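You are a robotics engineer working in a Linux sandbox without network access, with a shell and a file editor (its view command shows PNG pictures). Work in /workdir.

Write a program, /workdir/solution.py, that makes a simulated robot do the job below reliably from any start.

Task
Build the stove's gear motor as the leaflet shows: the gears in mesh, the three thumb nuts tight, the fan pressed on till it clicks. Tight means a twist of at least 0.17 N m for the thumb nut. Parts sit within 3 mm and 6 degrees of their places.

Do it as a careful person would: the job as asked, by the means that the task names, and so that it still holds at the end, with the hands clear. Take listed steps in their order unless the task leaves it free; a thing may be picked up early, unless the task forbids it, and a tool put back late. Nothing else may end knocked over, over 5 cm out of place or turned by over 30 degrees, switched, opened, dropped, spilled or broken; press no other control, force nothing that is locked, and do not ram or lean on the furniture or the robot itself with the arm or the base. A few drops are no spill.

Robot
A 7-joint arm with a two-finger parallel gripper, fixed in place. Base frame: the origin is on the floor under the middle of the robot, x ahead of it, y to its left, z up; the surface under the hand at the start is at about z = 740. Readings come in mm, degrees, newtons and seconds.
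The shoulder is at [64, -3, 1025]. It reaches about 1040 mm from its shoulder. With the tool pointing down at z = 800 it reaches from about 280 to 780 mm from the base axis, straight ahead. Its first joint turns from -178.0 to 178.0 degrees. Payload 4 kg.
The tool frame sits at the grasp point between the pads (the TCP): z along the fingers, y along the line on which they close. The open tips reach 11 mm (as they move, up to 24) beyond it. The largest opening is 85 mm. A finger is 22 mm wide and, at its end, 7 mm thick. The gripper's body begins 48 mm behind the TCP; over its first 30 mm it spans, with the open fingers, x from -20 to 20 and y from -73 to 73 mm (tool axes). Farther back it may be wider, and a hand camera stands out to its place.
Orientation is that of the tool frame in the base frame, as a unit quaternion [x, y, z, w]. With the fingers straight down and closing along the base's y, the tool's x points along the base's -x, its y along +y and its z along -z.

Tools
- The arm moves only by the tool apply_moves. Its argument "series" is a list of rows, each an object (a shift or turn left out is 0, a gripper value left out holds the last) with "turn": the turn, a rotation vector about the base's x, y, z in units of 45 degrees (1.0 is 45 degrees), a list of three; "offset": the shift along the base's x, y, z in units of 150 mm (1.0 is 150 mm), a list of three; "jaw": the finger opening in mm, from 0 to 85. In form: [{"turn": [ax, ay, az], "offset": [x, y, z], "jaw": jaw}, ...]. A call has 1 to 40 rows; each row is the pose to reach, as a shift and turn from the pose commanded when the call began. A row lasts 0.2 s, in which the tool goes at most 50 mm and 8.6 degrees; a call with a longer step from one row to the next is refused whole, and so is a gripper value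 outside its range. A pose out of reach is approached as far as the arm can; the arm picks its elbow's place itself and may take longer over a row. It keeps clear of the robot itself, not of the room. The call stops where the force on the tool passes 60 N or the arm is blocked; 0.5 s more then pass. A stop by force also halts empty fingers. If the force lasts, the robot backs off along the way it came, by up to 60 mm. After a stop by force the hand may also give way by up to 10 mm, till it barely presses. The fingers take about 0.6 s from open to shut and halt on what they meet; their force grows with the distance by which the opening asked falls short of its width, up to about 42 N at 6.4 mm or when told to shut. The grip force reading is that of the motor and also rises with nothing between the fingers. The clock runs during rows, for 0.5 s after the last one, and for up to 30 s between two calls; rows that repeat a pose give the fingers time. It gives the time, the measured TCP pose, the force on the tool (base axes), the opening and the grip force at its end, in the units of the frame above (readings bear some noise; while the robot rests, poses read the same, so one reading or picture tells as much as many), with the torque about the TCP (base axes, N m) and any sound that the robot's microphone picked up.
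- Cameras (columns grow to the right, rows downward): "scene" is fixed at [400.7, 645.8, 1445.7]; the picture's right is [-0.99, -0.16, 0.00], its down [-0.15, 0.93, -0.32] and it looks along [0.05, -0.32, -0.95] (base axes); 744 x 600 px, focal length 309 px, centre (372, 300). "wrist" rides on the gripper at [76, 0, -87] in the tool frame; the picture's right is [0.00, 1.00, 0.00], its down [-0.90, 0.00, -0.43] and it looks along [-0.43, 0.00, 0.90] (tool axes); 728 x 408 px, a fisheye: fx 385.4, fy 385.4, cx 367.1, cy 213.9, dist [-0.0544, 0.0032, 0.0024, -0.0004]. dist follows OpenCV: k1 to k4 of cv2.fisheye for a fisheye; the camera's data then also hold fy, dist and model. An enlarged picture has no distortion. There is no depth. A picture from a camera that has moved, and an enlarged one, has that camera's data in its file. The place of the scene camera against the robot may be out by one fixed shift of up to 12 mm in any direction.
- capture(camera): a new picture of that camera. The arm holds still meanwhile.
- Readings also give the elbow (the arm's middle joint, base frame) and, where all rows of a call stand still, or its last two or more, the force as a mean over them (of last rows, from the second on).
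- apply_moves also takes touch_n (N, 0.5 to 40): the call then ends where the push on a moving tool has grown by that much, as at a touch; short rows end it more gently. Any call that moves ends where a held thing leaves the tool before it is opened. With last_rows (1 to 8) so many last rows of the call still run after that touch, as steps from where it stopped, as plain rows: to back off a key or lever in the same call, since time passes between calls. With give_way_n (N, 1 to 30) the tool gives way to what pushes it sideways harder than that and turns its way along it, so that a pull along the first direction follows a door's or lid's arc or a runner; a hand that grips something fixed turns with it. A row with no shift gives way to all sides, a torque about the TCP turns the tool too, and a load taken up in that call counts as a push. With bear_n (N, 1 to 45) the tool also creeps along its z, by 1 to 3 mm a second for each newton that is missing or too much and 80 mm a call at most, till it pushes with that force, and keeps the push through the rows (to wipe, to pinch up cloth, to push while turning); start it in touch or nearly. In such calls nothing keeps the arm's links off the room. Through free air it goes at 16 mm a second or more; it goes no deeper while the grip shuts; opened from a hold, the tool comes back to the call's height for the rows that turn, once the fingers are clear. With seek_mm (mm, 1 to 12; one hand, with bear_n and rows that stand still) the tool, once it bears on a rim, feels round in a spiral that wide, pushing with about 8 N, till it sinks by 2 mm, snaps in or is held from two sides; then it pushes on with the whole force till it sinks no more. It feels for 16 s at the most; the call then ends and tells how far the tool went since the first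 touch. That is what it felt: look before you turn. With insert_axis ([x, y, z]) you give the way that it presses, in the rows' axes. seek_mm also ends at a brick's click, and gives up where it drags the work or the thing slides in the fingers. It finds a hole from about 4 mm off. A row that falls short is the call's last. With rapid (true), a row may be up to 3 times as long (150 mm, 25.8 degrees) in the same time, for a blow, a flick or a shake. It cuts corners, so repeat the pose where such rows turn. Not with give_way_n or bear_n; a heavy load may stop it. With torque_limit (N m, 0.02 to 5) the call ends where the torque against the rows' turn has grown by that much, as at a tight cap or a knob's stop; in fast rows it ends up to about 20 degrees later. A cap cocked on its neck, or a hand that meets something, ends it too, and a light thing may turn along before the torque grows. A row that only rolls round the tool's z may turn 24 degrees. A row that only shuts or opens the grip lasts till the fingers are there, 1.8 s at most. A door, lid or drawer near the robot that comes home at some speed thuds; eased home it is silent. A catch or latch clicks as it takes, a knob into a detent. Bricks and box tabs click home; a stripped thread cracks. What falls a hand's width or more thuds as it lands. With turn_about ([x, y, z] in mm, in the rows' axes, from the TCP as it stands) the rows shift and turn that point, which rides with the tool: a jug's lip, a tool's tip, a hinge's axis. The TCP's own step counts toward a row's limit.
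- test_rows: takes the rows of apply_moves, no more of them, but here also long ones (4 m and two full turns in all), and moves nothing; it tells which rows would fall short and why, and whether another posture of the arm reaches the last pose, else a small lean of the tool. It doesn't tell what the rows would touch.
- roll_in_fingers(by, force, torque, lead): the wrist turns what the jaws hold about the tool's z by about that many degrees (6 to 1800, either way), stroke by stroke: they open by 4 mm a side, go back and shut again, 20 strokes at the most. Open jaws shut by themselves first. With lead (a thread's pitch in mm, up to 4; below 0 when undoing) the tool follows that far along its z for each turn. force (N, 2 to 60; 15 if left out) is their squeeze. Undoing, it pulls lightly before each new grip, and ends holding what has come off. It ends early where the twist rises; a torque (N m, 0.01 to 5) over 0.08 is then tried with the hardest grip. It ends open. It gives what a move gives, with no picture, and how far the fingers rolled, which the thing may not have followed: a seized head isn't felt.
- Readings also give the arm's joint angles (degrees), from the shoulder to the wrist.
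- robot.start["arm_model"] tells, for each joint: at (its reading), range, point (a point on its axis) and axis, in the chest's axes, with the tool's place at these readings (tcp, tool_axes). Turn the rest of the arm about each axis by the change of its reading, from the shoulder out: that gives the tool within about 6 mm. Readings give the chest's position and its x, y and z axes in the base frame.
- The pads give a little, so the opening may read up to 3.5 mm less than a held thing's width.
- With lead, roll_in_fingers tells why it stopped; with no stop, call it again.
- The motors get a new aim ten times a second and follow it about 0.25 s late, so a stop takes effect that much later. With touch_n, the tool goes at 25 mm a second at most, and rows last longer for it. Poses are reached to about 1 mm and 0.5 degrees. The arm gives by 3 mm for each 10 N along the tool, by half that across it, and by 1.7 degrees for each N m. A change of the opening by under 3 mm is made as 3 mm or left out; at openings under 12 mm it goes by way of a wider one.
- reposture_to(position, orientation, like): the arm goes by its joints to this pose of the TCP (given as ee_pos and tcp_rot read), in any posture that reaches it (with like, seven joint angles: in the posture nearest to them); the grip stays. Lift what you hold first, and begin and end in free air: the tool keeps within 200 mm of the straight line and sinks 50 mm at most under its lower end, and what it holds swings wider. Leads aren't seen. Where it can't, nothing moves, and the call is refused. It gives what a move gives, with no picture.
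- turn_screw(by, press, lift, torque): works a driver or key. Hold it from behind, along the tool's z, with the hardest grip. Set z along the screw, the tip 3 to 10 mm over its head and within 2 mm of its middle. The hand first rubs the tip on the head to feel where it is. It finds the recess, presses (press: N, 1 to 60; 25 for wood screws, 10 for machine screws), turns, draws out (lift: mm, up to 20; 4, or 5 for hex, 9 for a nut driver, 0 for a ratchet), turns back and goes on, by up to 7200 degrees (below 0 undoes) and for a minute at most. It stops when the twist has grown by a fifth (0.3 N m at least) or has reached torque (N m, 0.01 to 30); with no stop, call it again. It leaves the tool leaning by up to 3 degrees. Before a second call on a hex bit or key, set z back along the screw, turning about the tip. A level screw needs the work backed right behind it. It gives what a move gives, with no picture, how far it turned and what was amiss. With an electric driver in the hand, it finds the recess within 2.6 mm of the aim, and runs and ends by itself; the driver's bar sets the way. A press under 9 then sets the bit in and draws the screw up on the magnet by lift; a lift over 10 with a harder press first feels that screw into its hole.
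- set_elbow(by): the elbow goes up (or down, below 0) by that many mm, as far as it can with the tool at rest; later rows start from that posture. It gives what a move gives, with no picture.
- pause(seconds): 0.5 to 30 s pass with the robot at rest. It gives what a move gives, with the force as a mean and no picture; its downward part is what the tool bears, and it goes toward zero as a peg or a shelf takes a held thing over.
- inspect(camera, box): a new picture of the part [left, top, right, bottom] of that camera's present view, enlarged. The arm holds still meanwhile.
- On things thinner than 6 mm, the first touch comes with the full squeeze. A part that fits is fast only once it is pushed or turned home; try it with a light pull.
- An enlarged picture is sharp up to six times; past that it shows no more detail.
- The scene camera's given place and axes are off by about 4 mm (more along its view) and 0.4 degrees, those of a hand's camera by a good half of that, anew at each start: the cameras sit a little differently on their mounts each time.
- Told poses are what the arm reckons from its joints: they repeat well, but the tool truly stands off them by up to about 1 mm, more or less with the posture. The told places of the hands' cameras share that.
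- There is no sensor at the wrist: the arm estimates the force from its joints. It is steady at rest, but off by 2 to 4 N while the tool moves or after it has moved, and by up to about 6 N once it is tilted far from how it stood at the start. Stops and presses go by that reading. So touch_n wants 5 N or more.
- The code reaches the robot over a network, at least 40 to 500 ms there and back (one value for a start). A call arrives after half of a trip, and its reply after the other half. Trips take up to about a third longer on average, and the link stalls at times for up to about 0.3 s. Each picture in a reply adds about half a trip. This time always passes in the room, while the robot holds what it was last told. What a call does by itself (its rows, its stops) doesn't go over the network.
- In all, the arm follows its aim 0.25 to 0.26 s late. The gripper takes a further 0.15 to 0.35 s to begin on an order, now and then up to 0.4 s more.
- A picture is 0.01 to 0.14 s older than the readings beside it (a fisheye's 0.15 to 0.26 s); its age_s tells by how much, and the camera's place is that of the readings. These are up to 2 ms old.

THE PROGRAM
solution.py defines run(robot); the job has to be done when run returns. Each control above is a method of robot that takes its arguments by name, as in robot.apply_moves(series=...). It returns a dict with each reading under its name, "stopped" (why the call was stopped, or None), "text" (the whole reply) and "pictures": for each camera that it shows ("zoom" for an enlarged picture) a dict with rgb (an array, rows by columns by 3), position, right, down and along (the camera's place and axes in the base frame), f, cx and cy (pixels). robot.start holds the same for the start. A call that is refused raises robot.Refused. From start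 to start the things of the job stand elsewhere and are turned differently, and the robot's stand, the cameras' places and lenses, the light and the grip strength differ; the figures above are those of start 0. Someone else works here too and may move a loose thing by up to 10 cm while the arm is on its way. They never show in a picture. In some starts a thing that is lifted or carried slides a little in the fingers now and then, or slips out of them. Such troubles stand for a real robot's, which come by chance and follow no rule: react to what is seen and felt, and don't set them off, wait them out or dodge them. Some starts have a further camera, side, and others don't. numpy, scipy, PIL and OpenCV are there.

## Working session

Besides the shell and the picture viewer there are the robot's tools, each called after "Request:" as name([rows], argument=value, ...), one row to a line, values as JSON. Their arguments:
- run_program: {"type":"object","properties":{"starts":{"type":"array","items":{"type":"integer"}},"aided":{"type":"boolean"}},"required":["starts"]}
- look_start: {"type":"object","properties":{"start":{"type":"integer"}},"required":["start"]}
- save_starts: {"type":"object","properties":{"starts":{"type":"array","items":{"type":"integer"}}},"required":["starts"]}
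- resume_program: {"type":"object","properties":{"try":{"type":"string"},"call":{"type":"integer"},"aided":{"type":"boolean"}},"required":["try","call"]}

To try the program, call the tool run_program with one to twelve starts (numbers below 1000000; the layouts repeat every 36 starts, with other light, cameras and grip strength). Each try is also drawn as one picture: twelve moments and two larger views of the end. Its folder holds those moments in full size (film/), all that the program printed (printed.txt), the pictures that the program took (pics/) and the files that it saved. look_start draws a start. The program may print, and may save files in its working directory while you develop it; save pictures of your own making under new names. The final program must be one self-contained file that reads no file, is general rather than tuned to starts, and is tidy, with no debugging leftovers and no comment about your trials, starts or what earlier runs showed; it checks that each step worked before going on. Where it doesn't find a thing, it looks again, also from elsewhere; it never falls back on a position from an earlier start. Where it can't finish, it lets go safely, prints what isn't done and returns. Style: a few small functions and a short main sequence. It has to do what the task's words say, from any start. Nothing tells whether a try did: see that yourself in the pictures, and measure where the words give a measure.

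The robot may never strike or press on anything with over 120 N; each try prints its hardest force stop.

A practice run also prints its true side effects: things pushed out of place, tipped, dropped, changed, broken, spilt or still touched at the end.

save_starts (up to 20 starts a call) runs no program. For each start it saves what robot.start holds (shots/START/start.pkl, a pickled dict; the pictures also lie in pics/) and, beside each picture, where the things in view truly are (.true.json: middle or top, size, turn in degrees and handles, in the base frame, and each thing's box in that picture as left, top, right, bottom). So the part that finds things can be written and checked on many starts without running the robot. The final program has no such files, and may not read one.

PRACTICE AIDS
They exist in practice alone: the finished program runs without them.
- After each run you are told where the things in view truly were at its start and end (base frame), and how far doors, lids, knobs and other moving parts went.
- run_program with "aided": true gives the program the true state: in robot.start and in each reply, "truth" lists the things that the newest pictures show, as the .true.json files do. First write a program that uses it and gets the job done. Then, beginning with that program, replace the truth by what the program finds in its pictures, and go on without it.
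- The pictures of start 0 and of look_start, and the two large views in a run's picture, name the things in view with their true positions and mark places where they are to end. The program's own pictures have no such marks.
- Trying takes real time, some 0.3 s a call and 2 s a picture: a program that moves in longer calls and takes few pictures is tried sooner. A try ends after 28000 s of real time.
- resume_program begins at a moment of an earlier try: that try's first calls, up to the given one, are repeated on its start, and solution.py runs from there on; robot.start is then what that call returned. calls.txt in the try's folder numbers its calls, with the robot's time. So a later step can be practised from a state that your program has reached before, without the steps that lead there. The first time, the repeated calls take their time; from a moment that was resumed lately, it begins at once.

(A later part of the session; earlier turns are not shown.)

```bash
cd /workdir; cat src/80_job.py
```

```text
# ---------------------------------------------------------------- the bench

class Part:
    """A part, its pose, the pictures in which it was found there and how well it fitted them."""

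    def __init__(self, kind, pose, views=(), share=1.0, weight=0.0):
        self.kind, self.pose, self.views, self.share, self.weight = kind, pose, list(views), share, weight

    @property
    def middle(self):
        return carry(self.pose, self.kind.middle)

    @property
    def doubtful(self):
        """Whether it has been seen only from afar, and fitted badly or does not stand upright."""
        far = all(np.linalg.norm(view.eye - self.middle) > 350 for view in self.views)
        return far and (self.share < SURE + 0.04 or tilt(self.pose) > 12)


class Bench:
    """What is known to stand where."""

    def __init__(self, base):
        self.base, self.front, self.fixtures, self.loose, self.fitted, self.slant = base, 0, [], [], [], 0

    def parts(self, but=None):
        return [(part.kind.shape, part.pose) for part in self.fitted + self.loose if part is not but]

    def things(self, but=None):
        return [(BASE, self.base), (PLINTH, self.base), *self.fixtures, *self.parts(but)]

    def missing(self):
        kinds = [step.kind for step in STEPS]
        for part in self.fitted + self.loose:
            kinds.remove(part.kind)
        return kinds

    def grid(self):
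        """Points all over the table, about as high as the parts' middles."""
        return carry(self.base, lattice((-620, 700), (8 - self.front, 330), 2)) * (1, 1, 0) + Z * (TABLE + 16)

    def before_leaflet(self, points):
        local = carry(LEAFLET_LEAN @ inverse(self.fixtures[-1][1]), points)
        return (abs(local[..., 0]) > 235 + 0.4 * local[..., 1]) | (local[..., 1] < -8)

    def free_spots(self, part):
        """The roomiest level places within easy reach."""
        flat = carry(self.base, lattice((-420, 500), (70 - self.front, 130), 20)).reshape(-1, 3) * (1, 1, 0)
        flat = flat[abs(np.linalg.norm(flat[:, :2] - SHOULDER[:2], axis=1) - 500) < 140]
        ring, spots = np.array(circle(part.kind.size / 2 + 8, 0)), []

        def room(points):
            return np.min([shape.distance(carry(inverse(pose), points)) for shape, pose in self.things(part)], 0)

        for level in (TABLE, BOARD):
            rims = (flat[:, None] + ring + Z * level).reshape(-1, 3)
            clear = room(rims + Z * 3).reshape(len(flat), -1).min(1) > 2
            borne = (room(rims - Z).reshape(len(flat), -1).max(1) < 0) | (level == TABLE)
            spots += [(-min(room(spot[None] + Z * 60)[0], 90), *spot) for spot in flat[clear & borne] + Z * level
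                      if room(np.vstack([ring / 2, 0 * Z]) + spot + Z * 3).min() > 2]
        best = []
        for _, *spot in sorted(spots, key=lambda s: s[0] + np.linalg.norm(s[1:] - part.middle) / 40):
            if len(best) < 3 and all(np.linalg.norm(np.subtract(spot, other)) > 60 for other in best):
                best.append(spot)
        return best

    def lift_needed(self, jaws, part=None, held=None, ceiling=TABLE + 105):
        """A function that tells how much too low a tool pose is for travelling, with a part held at that pose in it."""
        loads = [(gripper(*map(round, jaws)), np.eye(4))] + ([] if part is None else [(part.kind.shape, held)])
        things = self.things(part)

        def needed(tool):
            lift = max(0, *(ceiling - carry(tool @ at, shape.hull)[:, 2].min() for shape, at in loads))
            while lift < 300 and any(clearance(shape, moved(tool, Z * lift) @ at, things) < 13 for shape, at in loads):
                lift += 8
            return lift
        return needed


def look(arm, bench, point, direction, distance, half, ceiling=TABLE + 105, liking=lambda pose: 0):
    """A picture of the point from that direction, or from as near to it as the arm can reach."""
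    outward, too_low = unit((point - SHOULDER) * (1, 1, 0)), bench.lift_needed((arm.jaw, 85), ceiling=ceiling)
    for back in sorted(np.arange(-1.2, 1.2, 0.1), key=abs):
        poses = viewpoints(point, unit(unit(direction) + back * outward), distance)
        for pose in sorted(poses, key=lambda pose: abs(posture(pose)[6]) / 400 + pose[2, 2] - liking(pose))[:4]:
            if too_low(pose) == 0:
                arm.travel(pose, too_low, 85)
                return [arm.picture(point, half)]
    return []


def unfold(arm, azimuth):
    """Brings the arm, elbow up, into the posture that all later moves start from."""
    home = moved(turn(Z * azimuth) @ TOOL_DOWN, SHOULDER * (1, 1, 0) + heading(azimuth) * 430 + Z * 1040)
    with contextlib.suppress(Trouble):
        arm.call("reposture_to", position=home[:3, 3].tolist(), like=posture(home).tolist(),
                 orientation=Rotation.from_matrix(home[:3, :3]).as_quat().tolist())


def find_base(arm):
    """Finds the base, by the scene camera or else by looking round, and on it the hand camera's seat."""
    score, spotted = spot_base(View(arm.robot.start["pictures"]["scene"]))
    guesses = [spotted] * 2 * int(score > 0.2) + [turn(Z * azimuth) @ shift(560, 0, PLATE) for azimuth in (0, 40, 80, -40, -80)]
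    unfold(arm, bearing(guesses[0][:3, 3] - SHOULDER))
    for guess in guesses:
        for overview in look(arm, Bench(guess), guess[:3, 3], Z, 420, 220, TABLE + 200):
            score, rough = spot_base(overview)
            if score > 0.45:
                middle, azimuth = carry(rough, (BASE_MIDDLE, 0, 30)), bearing(rough[:3, 3] - SHOULDER)
                views = [view for round_by, elevation in ((0, 72), (100, 55), (-100, 55), (165, 50))
                         for view in look(arm, Bench(rough), middle, heading(azimuth + round_by, elevation), 305, 115, TABLE + 170)]
                base, mount = calibrate(views, rough)
                note('cal', views)  #dev
                log('cal', score, base[:3, 3], mount[:3, 3], Fit(views, BASE, base, base, [0.01] * 6).shares)  #dev
                if Fit(views, BASE, base, base, [0.01] * 6).share > 0.6:
                    arm.mount = mount
                    return Bench(base)
    raise Trouble("the base is not to be seen")


def survey(arm, bench):
    """Pictures of the whole table, each piece from two opposite sides; other sides the next time."""
    along, across = bench.base[:3, 0], bench.base[:3, 1]
    spots = [carry(bench.base, (BASE_MIDDLE + x * way, y, -12)) for y, way in ((-135, 1), (100, -1)) for x in (-400, -135, 135, 400)]
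    aslant = 0.34 * heading(bearing(along) + bench.slant)
    bench.slant += 50
    return [view for spot in spots for side in (-1, 1)
            for view in look(arm, bench, spot, Z + side * aslant, 400, 165, TABLE + 185,
                             lambda pose: 9 * pose[:3, 1] @ along - 9 * abs(pose[:3, 1] @ across))]


def look_round(arm, bench, point, distance):
    """Pictures from three sides of what lies under the point; other sides the next time."""
    over_base = PLINTH.distance(carry(inverse(bench.base), point)[None] * (1, 1, 0))[0] < 30
    spot = np.r_[point[:2], PLATE + 50 if over_base else BOARD]
    bench.slant += 50
    return [view for side in (0, 120, 240)
            for view in look(arm, bench, spot, heading(bench.slant + side, 66), distance, 0.42 * distance, spot[2] + 105)]


def take_stock(bench, views):
    """Brings the list of loose parts into line with the pictures."""
    note('again', views)  #dev
    for part in list(bench.loose):
        near = [view for view in best_views(views, part.middle) if view.shows(carry(part.pose, part.kind.shape.hull)).all()]
        if len(near) > 1:
            fit = refit(bench, part, near)
            if fit.share < 0.4 or part.kind.apart(fit.pose, part.pose) > 5:
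                log(' gone', part.kind.name, fit.share, part.kind.apart(fit.pose, part.pose))  #dev
                bench.loose.remove(part)
    n = len(bench.loose)  #dev
    find_parts(bench, views)
    for part in bench.loose[n:]: log(' found', part.kind.name, part.share, 'at', part.middle, 'tilt', tilt(part.pose), truly(part))  #dev


def look_for(arm, bench, kind, point):
    """Looks close by that point, then farther round, then all over the table, till no part of that kind is missing."""
    for distance in (270, 420, None, None):
        if kind in bench.missing():
            take_stock(bench, look_round(arm, bench, point, distance) if distance else survey(arm, bench))


def look_again(arm, bench, part):
    bench.loose.remove(part)
    look_for(arm, bench, part.kind, part.middle)


def settle_doubts(arm, bench):
    for _ in range(10):
        for part in [part for part in bench.loose if part.doubtful][:1]:
            log(' doubt', part.kind.name)  #dev
            look_again(arm, bench, part)


# ---------------------------------------------------------------- handling

def refit(bench, part, views):
    """The part's fit to the pictures, led by the first; one that stands on a level surface is held to it."""
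    views, shape, about = [view.behind(bench.things(part)) for view in views], part.kind.shape, shift(*part.middle)
    first = max((Fit(views[:1], shape, pose, about, (3, 3, 0.7, 3, 3, 4), narrowing(reach))
                 for pose in part.kind.phases(part.pose) for reach in (2, 6)), key=lambda fit: fit.share)
    free = Fit(views, shape, first.pose, about, (2, 2, 1, 3, 3, 3), lead=True)
    level = min(LEVELS, key=lambda z: abs(z - free.pose[2, 3]))
    if tilt(free.pose) > 4 or abs(level - free.pose[2, 3]) > 2.5:
        return free
    upright = stood_up(part.kind, free.pose, level)
    held_to = Fit(views, shape, upright, upright, (3, 3, 0.01, 0.01, 0.01, 3), lead=True)
    return held_to if held_to.share > 0.9 * free.share else free


def pick(arm, bench, part, grip, tool):
    """Takes the part; returns its pose in the tool frame."""
    kind, opening = part.kind, grip.width + SPARE
    tips = carry(tool, (0, 0, finger_tip(grip.width)))
    back = shift(0, 0, -np.clip((carry(part.pose, kind.shape.hull)[:, 2].max() + 14 - tips[2]) / -tool[2, 2], 25, 55))
    arm.travel(tool @ back, bench.lift_needed((arm.jaw, opening)), opening)
    view = arm.picture(part.middle, kind.size / 2 + 12)
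    shot('pick', view, arm, bench, kind=kind.name, pose=part.pose)  #dev
    fit = refit(bench, part, [view] + part.views)
    log('pick', kind.name, 'grip', grip.point, grip.lean, 'share', fit.shares, 'moved', kind.apart(fit.pose, part.pose), 'tilt', angle(fit.pose[:3, 2], Z), 'z', fit.pose[2, 3])  #dev
    if fit.shares[0] < 0.35:
        raise Trouble(f"the {kind.name} is not where it was")
    if kind.period < 180:
        tool = moved(swing(part.pose[:3, 2], fit.pose[:3, 2]) @ moved(tool, -part.middle), carry(fit.pose, kind.middle))
    else:
        tool = fit.pose @ inverse(part.pose) @ tool
    part.pose, part.views = fit.pose, [view] + part.views[:2]
    if posture(tool) is None or clearance(grip.hand, tool, bench.things(part)) < 0.3:
        raise Trouble(f"the {kind.name} lies otherwise than it seemed")
    arm.go(tool @ back, rest=0)
    if arm.go(tool, mm=5, touch_n=9):
        raise Trouble(f"the fingers met something at the {kind.name}")
    arm.trim(tool, 0.5)
    held = inverse(arm.pose) @ part.pose
    arm.grip(0)
    if not grip.width - 4.5 < arm.jaw < grip.width + 2.5:
        raise Trouble(f"the fingers missed the {kind.name}")
    return moved(held, Y * ((inverse(tool) @ part.pose)[1, 3] - held[1, 3]))


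def bring(arm, bench, part, held, goal, high=False):
    """Carries the part, not too fast and as low as is safe, till the tool is at the goal."""
    ceiling = TABLE + (175 if high else 105 if bench.missing() else 35)
    arm.travel(goal, bench.lift_needed((arm.jaw,), part, held, ceiling), mm=28)


def sight(arm, bench, part, held):
    """The part's pose in the tool frame, and the base's pose, as one picture shows them."""
    kind, tool = part.kind, arm.pose
    middle = carry(tool @ held, kind.middle)
    view = arm.picture(middle - Z * 15, max(65, kind.size / 2 + 10))
    shot('sight', view, arm, bench, kind=kind.name, pose=tool @ held, held=held)  #dev
    pads, spin = tool @ shift(0, 0, finger_tip(arm.jaw) - 6), 0.3 if kind.period >= 180 else 2
    as_taken = Fit([view], kind.shape, tool @ held, pads, (1.5, 1.5, 0.2, 0.3, 0.7, spin))
    slid = max((Fit([view], kind.shape, moved(pads @ turn(Y * swung) @ inverse(pads) @ tool @ held, -Z * sunk), pads, (2, 1.5, 2, 0.7, 3, spin))
                for sunk in (0, 2.5, 5) for swung in (0, -4, 4)), key=lambda fit: fit.share)
    fit = slid if slid.share > as_taken.share + 0.09 else as_taken
    new = inverse(tool) @ fit.pose
    hosts = [(BASE, bench.base)] + [(other.kind.shape, other.pose) for other in bench.fitted]
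    pairs = [(view.behind([(kind.shape, fit.pose)] + [other for other in hosts if other is not host]), host[0]) for host in hosts]
    about = shift(*middle)
    x = adjust(pairs, lambda x: [nudged(about, x) @ inverse(about) @ pose for _, pose in hosts],
               (1, 1, 0.05, 0.001, 0.001, 0.02), (2, 1.5, 1, 0.7, 0.5))
    log(' sight', 'share', as_taken.share, slid.share, 'slid', carry(new, kind.middle) - carry(held, kind.middle), turn_between(held, new), 'host', x[[0, 1, 5]])  #dev
    if fit.share < 0.3:
        raise Trouble(f"the {kind.name} does not show in the fingers")
    return new, nudged(about, x) @ inverse(about) @ bench.base


def let_go(arm):
    arm.grip(arm.jaw + SPARE + 1)
    arm.go(arm.pose @ shift(0, 0, -32), mm=10)


def set_down(arm, bench, part, held, tool, high=False):
    """Sets the part down, by touch, with the tool at about that pose."""
    bring(arm, bench, part, held, moved(tool, Z * 15), high)
    low = min(carry(tool @ held, part.kind.shape.hull)[:, 2].min(), carry(tool, gripper(round(arm.jaw)).hull)[:, 2].min())
    arm.go(moved(tool, Z * 7), mm=5, rest=0)
    r = arm.go(moved(tool, -Z * (low - (TABLE if low < BOARD - 2 else BOARD) + 2)), mm=2, touch_n=7, rest=1)
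    part.pose = arm.pose @ held
    log(' set down', part.middle, 'tilt', angle(part.pose[:3, 2], Z), 'off', arm.pose[2, 3] - tool[2, 3], r)  #dev
    let_go(arm)


def seat_for(step, base, pose):
    """The part's seat, turned as nearly as may be like that pose."""
    yaw, period = bearing((inverse(base) @ pose)[:3, 0]), step.kind.period
    return base @ shift(*step.seat) @ turn(Z * (yaw if period < 180 else round(yaw / period) * period))


def insert(arm, bench, part, held, step, tool):
    """Lowers the part onto its seat; returns the base's pose as seen from there."""
    drop = step.drop
    bring(arm, bench, part, held, moved(seat_for(step, bench.base, tool @ held) @ inverse(held), Z * (drop + 13)))
    for last in (False, True):
        held, base = sight(arm, bench, part, held)
        goal = seat_for(step, base, tool @ held) @ inverse(held)
        for up in (9, 5.5, 2.5):
            if arm.go(moved(goal, Z * (drop + up)), mm=3, rest=1, touch_n=9):
                break
        where(arm, goal, 'above')  #dev
        arm.go(moved(goal, -Z * 3), mm=2.5, touch_n=9, rest=1)
        where(arm, goal, 'lowered')  #dev
        high = arm.pose[2, 3] - goal[2, 3]
        if high < drop - 0.5 or last:
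            break
        held = moved(held, goal[2, :3] * -max(0, high - drop))
        arm.go(moved(arm.pose, Z * 13), mm=8)
    work_down(arm, step, held, goal)
    part.pose = arm.pose @ held
    return base


def work_down(arm, step, held, goal):
    """Gets a part that has stopped short on down: turns a gear till its teeth mesh, else feels for the way."""
    twists, forces = [11, 22, -11, -22, 5, -5] * step.meshes, [12, 17, 22]
    while (high := arm.pose[2, 3] - goal[2, 3]) > step.slack:
        if twists and high < 10:
            twisted = goal @ held @ turn(Z * twists.pop(0)) @ inverse(held)
            arm.go(moved(arm.pose, Z * 3.5), moved(twisted, Z * (high + 3.5)), mm=3, degrees=5, rest=1)
            arm.go(moved(twisted, -Z * 3), mm=2, touch_n=10, rest=1)
            where(arm, goal, 'twisted')  #dev
        elif forces:
            arm.rows([arm.pose] * 10, bear_n=forces.pop(0), seek_mm=2.5, insert_axis=[0, 0, -1])
            where(arm, goal, 'sought')  #dev
        elif high > step.slack + 4:
            raise Trouble(f"the {step.kind.name} did not go down")
        else:
            break


def press_home(arm, bench, part, step, base):
    """Presses on the part's top with the shut fingertips, till it clicks or is down."""
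    arm.rows([arm.pose] * 4, bear_n=15)
    let_go(arm)
    tips = Grip((0, 0, part.kind.shape.high[2]), 0, 0, 0)
    _, tool = best_tool(tips, turnings(BUSH, base @ shift(*step.seat)), bench.things(part), 40, 0)
    if tool is None:
        raise Trouble(f"there is no room to press the {part.kind.name}")
    arm.travel(moved(tool, Z * 22), bench.lift_needed((arm.jaw, 0), ceiling=TABLE), 0)
    arm.grip(0)
    arm.trim(moved(tool, Z * 15))
    arm.go(tool, mm=2.5, touch_n=8, rest=1)
    log('  touch', arm.pose[2, 3] - tool[2, 3])  #dev
    for force in (20, 32, 45):
        if not arm.heard:
            arm.rows([arm.pose] * 8, bear_n=force)
            log('  pressed', force, arm.pose[:3, 3] - tool[:3, 3], arm.reply['wrist_force'][2], tail(arm))  #dev
    if not arm.heard:
        arm.go(moved(arm.pose, -Z * 3), mm=1, rest=5)
        log('  pushed', arm.pose[:3, 3] - tool[:3, 3], arm.reply['wrist_force'][2], arm.reply['stopped'], tail(arm))  #dev
    arm.go(moved(arm.pose, Z * 45), mm=10)
    if part.kind is FAN and not arm.heard:
        raise Trouble("the fan did not click")


def tighten(arm, bench, part, step, base):
    """Rolls the nut down its stud till the twist is well over what is asked, then gives it a last firm turn."""
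    z = arm.pose[2, 3]  #dev
    for _ in range(5):
        stopped = arm.call("roll_in_fingers", by=1800, lead=1.0, torque=0.27, force=15)["stopped"]
        log('  roll', arm.pose[2, 3] - z, arm.jaw, tail(arm))  #dev
        if stopped:
            break
    if "rose to the torque" not in (stopped or ""):
        raise Trouble("the nut did not come tight")
    arm.grip(0)
    t0 = arm.reply['ft_torque'][2]  #dev
    arm.go(arm.pose @ turn(Z * 9), degrees=3)
    log('  last turn', t0, arm.reply['ft_torque'][2], arm.reply['grasp_force'])  #dev
    let_go(arm)


def release(arm, *_):
    let_go(arm)


class Step:
    """A part's seat on the base, the height of its foot when it first meets what takes it, and how it is finished off.

    slack is how far above its seat it may stop before that; most_lean, how far the hand may lean.
    """

    def __init__(self, kind, seat, entry, finish=release, slack=3, most_lean=38, meshes=False):
        self.kind, self.seat, self.drop = kind, np.array(seat, float), entry - seat[2]
        self.finish, self.slack, self.most_lean, self.meshes = finish, slack, most_lean, meshes

    def offset(self, bench, part):
        """How far the part is to the side of its seat."""
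        return np.linalg.norm((carry(inverse(bench.base) @ part.pose, 0 * Z) - self.seat)[:2])

    def allows(self, grip):
        return abs(grip.lean) <= self.most_lean and not grip.cant and not (grip.aside and self.finish is tighten)


STEPS = [Step(BUSH, (0, 0, 0), 8, press_home, 7.5, 15), Step(OUTPUT, (0, 0, 2), 14.6),
         Step(BRASS, (POSTS[0], 0, 14), 57, meshes=True), Step(NYLON, (POSTS[1], 0, 23), 57, meshes=True),
         *[Step(SLEEVE, (x, y, 0), top) for x, y, top in STUDS],
         Step(TOP, (0, 0, 51), 102), Step(ROTOR, (MOTOR, 0, 31), 60, meshes=True),
         Step(COIL, (MOTOR, 0, 65), 111), Step(BRIDGE, (MOTOR, 0, 59), 102),
         *[Step(NUT, (x, y, z), top, tighten, top - z - 0.5, 0) for (x, y, top), z in zip(STUDS, (59, 93.5, 93.5))],
         Step(FAN, (MOTOR, 0, 101.6), 110.4, press_home, 8.3, 15)]


def seen_on_seat(bench, part, step, base, views):
    """The part's best fit on its seat, or anywhere above it where it could have stuck."""
    kind, seat = part.kind, seat_for(step, base, part.pose)
    views = [view.behind(bench.things(part)) for view in views]
    yaws = np.arange(0, kind.period, max(5, kind.period / 6)) if 0 < kind.period < 180 else [0]
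    fits = [Fit(views, kind.shape, moved(seat, Z * up) @ turn(Z * yaw), seat, (0.25, 0.25, 3, 0.3, 0.3, 5 if kind.period < 180 else 0.3))
            for up in np.arange(0, step.drop + 2, 3.5) for yaw in yaws]
    return max(fits, key=lambda fit: fit.share)


def check_seated(arm, bench, part, step, base):
    """Looks whether the part sits in its seat, and if so takes it off the list of loose parts."""
    kind, seat = part.kind, seat_for(step, base, part.pose)
    view = arm.picture(carry(seat, kind.middle), max(45, kind.size / 2 + 12))
    shot('seated', view, arm, bench, kind=kind.name, pose=seat, base=base)  #dev
    fit = seen_on_seat(bench, part, step, base, [view])
    if fit.share < 0.4 or abs(fit.pose[2, 3] - seat[2, 3]) > 2:
        log(' seated?', fit.share, fit.pose[2, 3] - seat[2, 3])  #dev
        base = bench.base
        fit = seen_on_seat(bench, part, step, base, look_round(arm, bench, seat[:3, 3], 270))
    part.pose, part.views = bench.base @ inverse(base) @ fit.pose, []
    log(' seated share', fit.share, 'off', fit.pose[2, 3] - seat[2, 3], truly(part))  #dev
    if fit.share < 0.33 or abs(fit.pose[2, 3] - seat[2, 3]) > 2.2:
        raise Trouble(f"the {kind.name} does not show in its seat")
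    bench.loose.remove(part)
    bench.fitted.append(part)


def move(arm, bench, part, step):
    """Brings the part to the step's seat; or else, or with no step, to a free place where it can be taken better."""
    mover = Mover(bench, part)
    direct = step and mover.to_seat(step)
    grip, start, end = direct or mover.to_rest() or (None,) * 3
    if grip is None:
        raise Trouble(f"there is no way to take the {part.kind.name}")
    held, base = pick(arm, bench, part, grip, start), bench.base
    if part.kind.flips and (end @ held)[2, 2] < 0:
        held = part.kind.flipped(held)
    try:
        if not direct:
            return set_down(arm, bench, part, held, end)
        if step.finish is release or step.offset(bench, part) > 2.5:
            base = insert(arm, bench, part, held, step, end)
    except Trouble:
        part.pose = arm.pose @ held
        if arm.holds:
            log('  putting back')  #dev
            set_down(arm, bench, part, held, start, high=True)
        raise
    step.finish(arm, bench, part, step, base)
    check_seated(arm, bench, part, step, base)


def attempt(arm, bench, part, step=None):
    """Moves the part, and unless it then sits in its seat, looks where it has got to."""
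    try:
        move(arm, bench, part, step)
    except Trouble as trouble:
        log('TROUBLE', trouble, 'jaw', arm.jaw, 'at', arm.pose[:3, 3], 't', arm.reply['time'])  #dev
        print(f"{trouble}; looking again")
        let_go(arm)
    if part in bench.loose and step and step.offset(bench, part) < 25:
        views = look_round(arm, bench, part.middle, 270)
        fit = seen_on_seat(bench, part, step, bench.base, views)
        log(' on seat?', fit.share, fit.pose[2, 3] - PLATE - step.seat[2])  #dev
        if fit.share > 0.45:
            part.pose, part.views, part.share = fit.pose, views, fit.share
            return
    if part in bench.loose:
        look_again(arm, bench, part)
    settle_doubts(arm, bench)


def clear_site(arm, bench):
    """Sets aside the parts that lie on the base, or so near that the build would hem them in."""
    for _ in range(6):
        near = [part for part in bench.loose if part.kind is not STEPS[0].kind
                and PLINTH.nearest(carry(inverse(bench.base), carry(part.pose, part.kind.shape.hull)) * (1, 1, 0) - Z * 10) < 15]
        near = [part for part in near if Mover(bench, part).to_rest()]
        if not near:
            break
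        log('== aside', near[0].kind.name, carry(inverse(bench.base), near[0].middle))  #dev
        attempt(arm, bench, near[0])


def assemble(arm, bench, step):
    """Does one step of the leaflet, in as many attempts as it takes."""
    begin_step(arm, bench, step)  #dev
    done = len(bench.fitted)
    arm.heard.clear()
    for _ in range(10):
        if not any(part.kind is step.kind for part in bench.loose):
            look_for(arm, bench, step.kind, bench.base[:3, 3])
            settle_doubts(arm, bench)
        parts = [part for part in bench.loose if part.kind is step.kind]
        if not parts:
            raise Trouble(f"no {step.kind.name} is to be seen")
        attempt(arm, bench, min(parts, key=lambda part: step.offset(bench, part) / 1000 - abs(part.pose[2, 2])), step)
        if len(bench.fitted) > done:
            return
    raise Trouble(f"the {step.kind.name} could not be put in")


def run(robot):
    arm, left = Arm(robot), list(STEPS)
    try:
        bench = find_base(arm)
        ARM[:] = arm, bench  #dev
        views = survey(arm, bench)
        bench.fixtures, bench.front = find_fixtures(views, bench.base)
        take_stock(bench, views)
        settle_doubts(arm, bench)
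        clear_site(arm, bench)
        while left:
            assemble(arm, bench, left[0])
            left.pop(0)
        print("The gear motor is built.")
    except Trouble as trouble:
        print(f"Stopped: {trouble}. Not done: {', '.join(step.kind.name for step in left)}.")
        log('STOPPED', trouble)  #dev
    with contextlib.suppress(Trouble):
        arm.go(moved(arm.pose, Z * 60))
```

```bash
cd /workdir; cat src/60_arm.py src/70_plan.py
```

```text
# ---------------------------------------------------------------- the arm

SHOULDER, UPPER_ARM, FOREARM, HAND = np.array([60.0, 0, 1025]), 420.8, 314.4, 309.5
REACH = 728
TOOL_DOWN = turn(X * 180)
CAMERA = shift(75.7, 0, -87) @ turn(Y * -25.5) @ turn(Z * 90)


class Trouble(Exception):
    """A step did not work."""


def finger_tip(jaw):
    return np.sqrt(57 ** 2 - (jaw / 2 - 5.2) ** 2) - 32.4


def fingers(jaw):
    """Blocks round the two fingers at that opening, in the tool frame."""
    y, tip = jaw / 2, finger_tip(jaw)
    one = np.array([(-11, 11, y, y + 8, tip - 8, tip), (-11, 11, y, y + 13, tip - 40, tip - 8),
                    (-17, 17, y, y + 32, tip - 58, tip - 40), (-20, 20, y, 42 + y * 0.8, -118, tip - 56), (-20, 20, 0, y, -118, -48)])
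    return np.vstack([one, one[:, [0, 1, 3, 2, 4, 5]] * (1, 1, -1, -1, 1, 1)])


@functools.lru_cache
def gripper(*jaws):
    """The hand, with its fingers at each of these openings, in the tool frame."""
    fittings = [(-61, -35, -19, 19, -148, -102), (30, 103, -22, 22, -143, -90), (30, 84, -46, 46, -211, -173)]
    return Shape(blocks=np.vstack([*map(fingers, jaws), fittings]), rods=[(0, 0, 46, -350, -118)], pitch=6)


def posture(pose):
    """The joint angles, elbow up, that reach a pose with ease, or None."""
    z = pose[:3, 2]
    wrist = pose[:3, 3] - HAND * z - SHOULDER
    span = np.linalg.norm(wrist)
    if not 275 < span < REACH + 0.1 or np.hypot(*wrist[:2]) < 170:
        return None
    azimuth = bearing(wrist)
    bend = np.arccos((span ** 2 - UPPER_ARM ** 2 - FOREARM ** 2) / (2 * UPPER_ARM * FOREARM))
    lean = angle(wrist, Z) - np.degrees(np.arctan2(FOREARM * np.sin(bend), UPPER_ARM + FOREARM * np.cos(bend)))
    forearm = heading(azimuth, 90 - lean - np.degrees(bend))
    hinge = unit(np.cross(forearm, z))
    joints = np.array([azimuth, lean, 0, np.degrees(bend), angle_about(heading(azimuth + 90), hinge, -forearm),
                       angle(forearm, z), angle_about(hinge, -pose[:3, 1], -z)])
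    return joints if 14 < joints[5] < 112 and abs(joints[4]) < 100 and abs(joints[6]) < 160 else None


def to_swept(pose, roll):
    """A pose as the wrist's bearing, radius and height, the tool's lean and its twist (the one nearest to roll)."""
    wrist = pose[:3, 3] - HAND * pose[:3, 2] - SHOULDER
    local = turn(-Z * bearing(wrist)) @ pose
    lean = swing(-Z, local[:3, 2])
    twist = bearing((inverse(lean) @ local)[:3, 0])
    return np.array([bearing(wrist), np.hypot(*wrist[:2]), wrist[2], *turn_between(np.eye(4), lean)[:2],
                     roll + (twist - roll + 180) % 360 - 180])


def from_swept(s):
    radius = min(s[1], np.sqrt(REACH ** 2 - s[2] ** 2))
    pose = turn(Z * s[0]) @ turn((s[3], s[4], 0)) @ turn(Z * s[5]) @ TOOL_DOWN
    return moved(pose, SHOULDER + heading(s[0]) * radius + Z * s[2] + HAND * pose[:3, 2])


def between(a, b, share):
    pose = turn(turn_between(a, b) * share) @ a
    pose[:3, 3] = a[:3, 3] + share * (b[:3, 3] - a[:3, 3])
    return pose


def paced(path, mm, degrees):
    """Poses along the path, at most so far apart, that ease in and out."""
    cost = [max(np.linalg.norm(b[:3, 3] - a[:3, 3]) / mm, np.linalg.norm(turn_between(a, b)) / degrees) + 1e-6
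            for a, b in zip(path, path[1:])]
    marks = np.r_[0, np.cumsum(cost)]
    steps = np.r_[0.3, 0.7, np.ones(int(max(0, np.ceil(marks[-1] - 2)))), 0.7, 0.3] if marks[-1] > 0.5 else np.ones(1)
    places = np.interp(np.cumsum(steps) / steps.sum() * marks[-1], marks, np.arange(len(path)))
    return [between(path[i], path[i + 1], p - i) for p in places for i in [min(int(p), len(path) - 2)]]


class Arm:
    """The robot's controls in terms of poses, with the latest readings."""

    def __init__(self, robot):
        self.robot, self.reply, self.heard = robot, robot.start, []
        self.lens, self.mount = robot.start["pictures"]["wrist"], np.eye(4)

    @property
    def pose(self):
        return frame(Rotation.from_quat(self.reply["tcp_rot"]).as_matrix(), self.reply["ee_pos"])

    @property
    def jaw(self):
        return self.reply["grip_width"]

    @property
    def holds(self):
        return self.jaw > 3 and self.reply["grasp_force"] > 15

    def call(self, control, **arguments):
        try:
            self.reply = getattr(self.robot, control)(**arguments)
        except self.robot.Refused as refusal:
            raise Trouble(f"{control} was refused: {refusal}") from None
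        self.heard += [sound for sound in ("snap", "click") if sound in self.reply["text"]]
        return self.reply

    def rows(self, poses, jaw=None, **options):
        """Goes through the poses, one to a row. Tells why it stopped early, if it did."""
        for first in range(0, len(poses), 40):
            now = self.pose
            series = [{"offset": ((pose[:3, 3] - now[:3, 3]) / 150).tolist(), "turn": (turn_between(now, pose) / 45).tolist(),
                       **({} if jaw is None else {"jaw": float(np.clip(jaw, 0, 85))})} for pose in poses[first:first + 40]]
            if self.call("apply_moves", series=series, **options)["stopped"]:
                if "left the tool" in self.reply["stopped"]:
                    raise Trouble("a part slipped from the fingers")
                return self.reply["stopped"]
        return None

    def go(self, *path, mm=40, degrees=7.5, rest=3, **options):
        return self.rows(paced([self.pose, *path], mm, degrees) + [path[-1]] * rest, **options)

    def grip(self, jaw):
        self.rows([self.pose] * 4, jaw=jaw)

    def trim(self, goal, within=0.35):
        """Takes up the play in the joints."""
        for _ in range(4):
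            if np.linalg.norm(goal[:3, 3] - self.pose[:3, 3]) < within:
                break
            self.rows([goal] * 3)

    def travel(self, goal, lift_needed, jaw=None, mm=40):
        """Up, round the shoulder and down to the goal; lift_needed(pose) tells how much too low a pose is."""
        joints = posture(goal)
        if joints is None:
            raise Trouble("a pose is out of reach")
        start, end = to_swept(self.pose, self.reply["joint angles"][6]), to_swept(goal, joints[6])
        swept = np.linspace(start, end, 3 + int((abs(end - start) / (2, 20, 20, 6, 6, 12)).max()))
        for _ in range(2):
            lifts = [lift_needed(from_swept(s)) for s in swept]
            swept[:, 2] += ndimage.uniform_filter1d(ndimage.maximum_filter1d(lifts, 7), 3, output=float)
        up, down = ([from_swept(s) for s in np.linspace(*ends, 5)] for ends in ((start, swept[0]), (swept[-1], end)))
        over = [from_swept(s) for s in swept]
        stopped = (self.rows(paced(up, mm / 2, 7.5)) or self.rows(paced(over, mm, 7.5) + over[-1:] * 2, jaw)
                   or self.rows(paced(down, mm / 2, 7.5) + [goal] * 3, touch_n=16))
        if stopped or np.linalg.norm(self.pose[:3, 3] - goal[:3, 3]) > 8:
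            log('   short by', self.pose[:3, 3] - goal[:3, 3], turn_between(self.pose, goal), 'joints', self.reply['joint angles'], 'planned', joints, 'F', self.reply['wrist_force'], tail(self))  #dev
            raise Trouble(f"the arm did not get there ({stopped})")

    def picture(self, point, half):
        """An enlarged hand-camera picture of what lies within half (mm) of the point."""
        local = carry(inverse(self.pose @ CAMERA), point)
        slant = np.radians(angle(local, Z))
        centre = (self.lens["cx"], self.lens["cy"]) + self.lens["f"] * slant * (1 + self.lens["dist"][0] * slant ** 2) * unit(local[:2])
        size = np.array(self.lens["rgb"].shape[1::-1])
        radius = min(self.lens["f"] * np.arctan(half / np.linalg.norm(local)), size[1] / 2)
        centre = centre.clip(radius, size - radius)
        box = [int(v) for v in (*(centre - radius), *(centre + radius))]
        zoom = self.robot.inspect(camera="wrist", box=box)["pictures"]["zoom"]
        view = View({**zoom, "position": (self.pose @ CAMERA)[:3, 3]}, self.mount, [(Shape(blocks=fingers(self.jaw), pitch=50), self.pose)])
        view.tool = self.pose  #dev
        return view


def viewpoints(point, direction, distance):
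    """Reachable tool poses from which the hand camera, that far away in that direction, has the point in clear view."""
    camera = moved(swing(Z, -direction), point + direction * distance)
    poses = (camera @ turn(Z * roll) @ turn(X * -9) @ inverse(CAMERA) for roll in range(0, 360, 10))
    return [pose for pose in poses if posture(pose) is not None]

# ---------------------------------------------------------------- planning grips

SPARE = 8  # how much wider than a part the fingers open


class Grip:
    """A way to hold a part: the tool's pose in the part's frame and the width between the pads.

    The hand leans about the line on which the pads close, and is canted and set aside across it.
    """

    def __init__(self, point, azimuth, width, depth, lean=0, cant=0, aside=0, cost=0):
        self.point, self.width, self.lean, self.cant, self.aside = np.array(point, float), width + abs(cant) / 10, lean, cant, aside
        self.axis = heading(azimuth + 90)
        self.cost = cost + abs(lean) / 20 + 0.2 * (lean > 0) + abs(cant) / 5 + abs(aside) / 3
        self.tool = (shift(*point) @ turn(Z * azimuth) @ turn(Y * lean) @ turn(X * cant) @ TOOL_DOWN
                     @ shift(aside, 0, depth - finger_tip(width)))
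        self.hand = gripper(self.width + 1, self.width + SPARE)


@functools.lru_cache
def grips(kind):
    """The grips that the part's own shape allows, the best first."""
    ways = [(0, 0), (0, -6), (0, 6)] + [(cant, 0) for cant in (-10, 10, -20, 20) if kind is BRIDGE]
    found = [Grip(point, azimuth, width, depth, lean, cant, aside, 1.2 * rank + 0.5 * shallow)
             for rank, (point, azimuths, width, depths) in enumerate(HOLDS[kind]) for azimuth in azimuths
             for shallow, depth in enumerate(depths) for lean in np.arange(-180, 180, 7.5) for cant, aside in ways]
    aloft = shift(0, 0, 2 * TABLE)
    return sorted((grip for grip in found if clearance(grip.hand, aloft @ grip.tool, [(kind.shape, aloft)]) > 0.2),
                  key=lambda grip: grip.cost)


def turnings(kind, pose, flips=False):
    """The poses of a part that are all one to the fingers and to its seat."""
    if kind.period >= 180:
        return [pose @ turn(Z * yaw) for yaw in range(0, 360, kind.period)]
    if tilt(pose) > 3:
        pose = pose @ turn(Z * bearing(pose[2, :3]))
    poses = [pose @ turn(Z * yaw) for yaw in range(0, 360, 15)]
    return poses + [kind.flipped(pose) for pose in poses if flips]


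def best_tool(grip, poses, things, rise, least_gap):
    """The cost and the tool pose of the easiest way to have that grip on a part at one of the poses."""
    options = []
    for pose in poses:
        tool = pose @ grip.tool
        slope = 180 - tilt(tool)
        if slope < 72 and abs(tool[2, 1]) < 0.55:
            joints = posture(tool)
            if joints is not None and all(posture(moved(tool, way)) is not None for way in (Z * rise, -50 * tool[:3, 2])):
                options.append((slope / 40 + 3 * abs(tool[2, 1]) + abs(joints[6]) / 200, tool))
    best = np.inf, None
    for cost, tool in sorted(options, key=lambda option: option[0]):
        if cost < best[0] and carry(tool, grip.hand.hull)[:, 2].min() > TABLE + least_gap:
            gap = clearance(grip.hand, tool, things)
            if gap > least_gap:
                best = min(best, (cost + max(0, 4 - gap) / 3, tool), key=lambda option: option[0])
    return best


class Mover:
    """Plans for moving one part."""

    def __init__(self, bench, part):
        self.bench, self.part, self.things = bench, part, bench.things(part)
        sources = turnings(part.kind, part.pose, part.kind.flips)
        self.take = functools.lru_cache(None)(lambda grip: best_tool(grip, sources, self.things, 35, 1.0))

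    def plan(self, targets, rise):
        """The best grip, with the tool's poses at both ends, for taking the part to one of targets(grip); or None."""
        least, best = np.inf, None
        for grip in grips(self.part.kind):
            poses = grip.cost < least and targets(grip)
            if poses and grip.cost + self.take(grip)[0] < least:
                cost, end = best_tool(grip, poses, self.things, rise, 0.3)
                if grip.cost + self.take(grip)[0] + cost < least:
                    least, best = grip.cost + self.take(grip)[0] + cost, (grip, self.take(grip)[1], end)
        return best

    def to_seat(self, step):
        seats = turnings(step.kind, self.bench.base @ shift(*step.seat))
        return self.plan(lambda grip: seats if step.allows(grip) else [], step.drop + 20)

    def to_rest(self):
        """A plan for setting the part down in a free place: as nearly upright as the hand can get it, else as it lies."""
        kind, spots = self.part.kind, self.bench.free_spots(self.part)

        def placed(pose, fall):
            centred = frame(pose[:3, :3]) @ shift(*-kind.middle)
            standing = moved(centred, Z * (fall - carry(centred, kind.shape.hull)[:, 2].min()))
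            return [shift(*spot) @ turn(Z * yaw) @ standing for spot in spots for yaw in range(0, 360, 30)]

        def righted(left, fall):
            return lambda grip: left <= abs(grip.lean) < left + 70 and placed(turn(grip.axis * -np.sign(grip.lean) * left), fall)

        def as_it_lies(grip):
            return self.take(grip)[1] is not None and placed(self.take(grip)[1] @ inverse(grip.tool), 0)

        tilts = np.arange(0, max(tilt(self.part.pose) - 25, 1), 15)
        ways = [righted(left, fall) for left in tilts for fall in (0, 3, 7)] + [as_it_lies]
        return next(filter(None, (self.plan(way, 60) for way in ways)), None)
```

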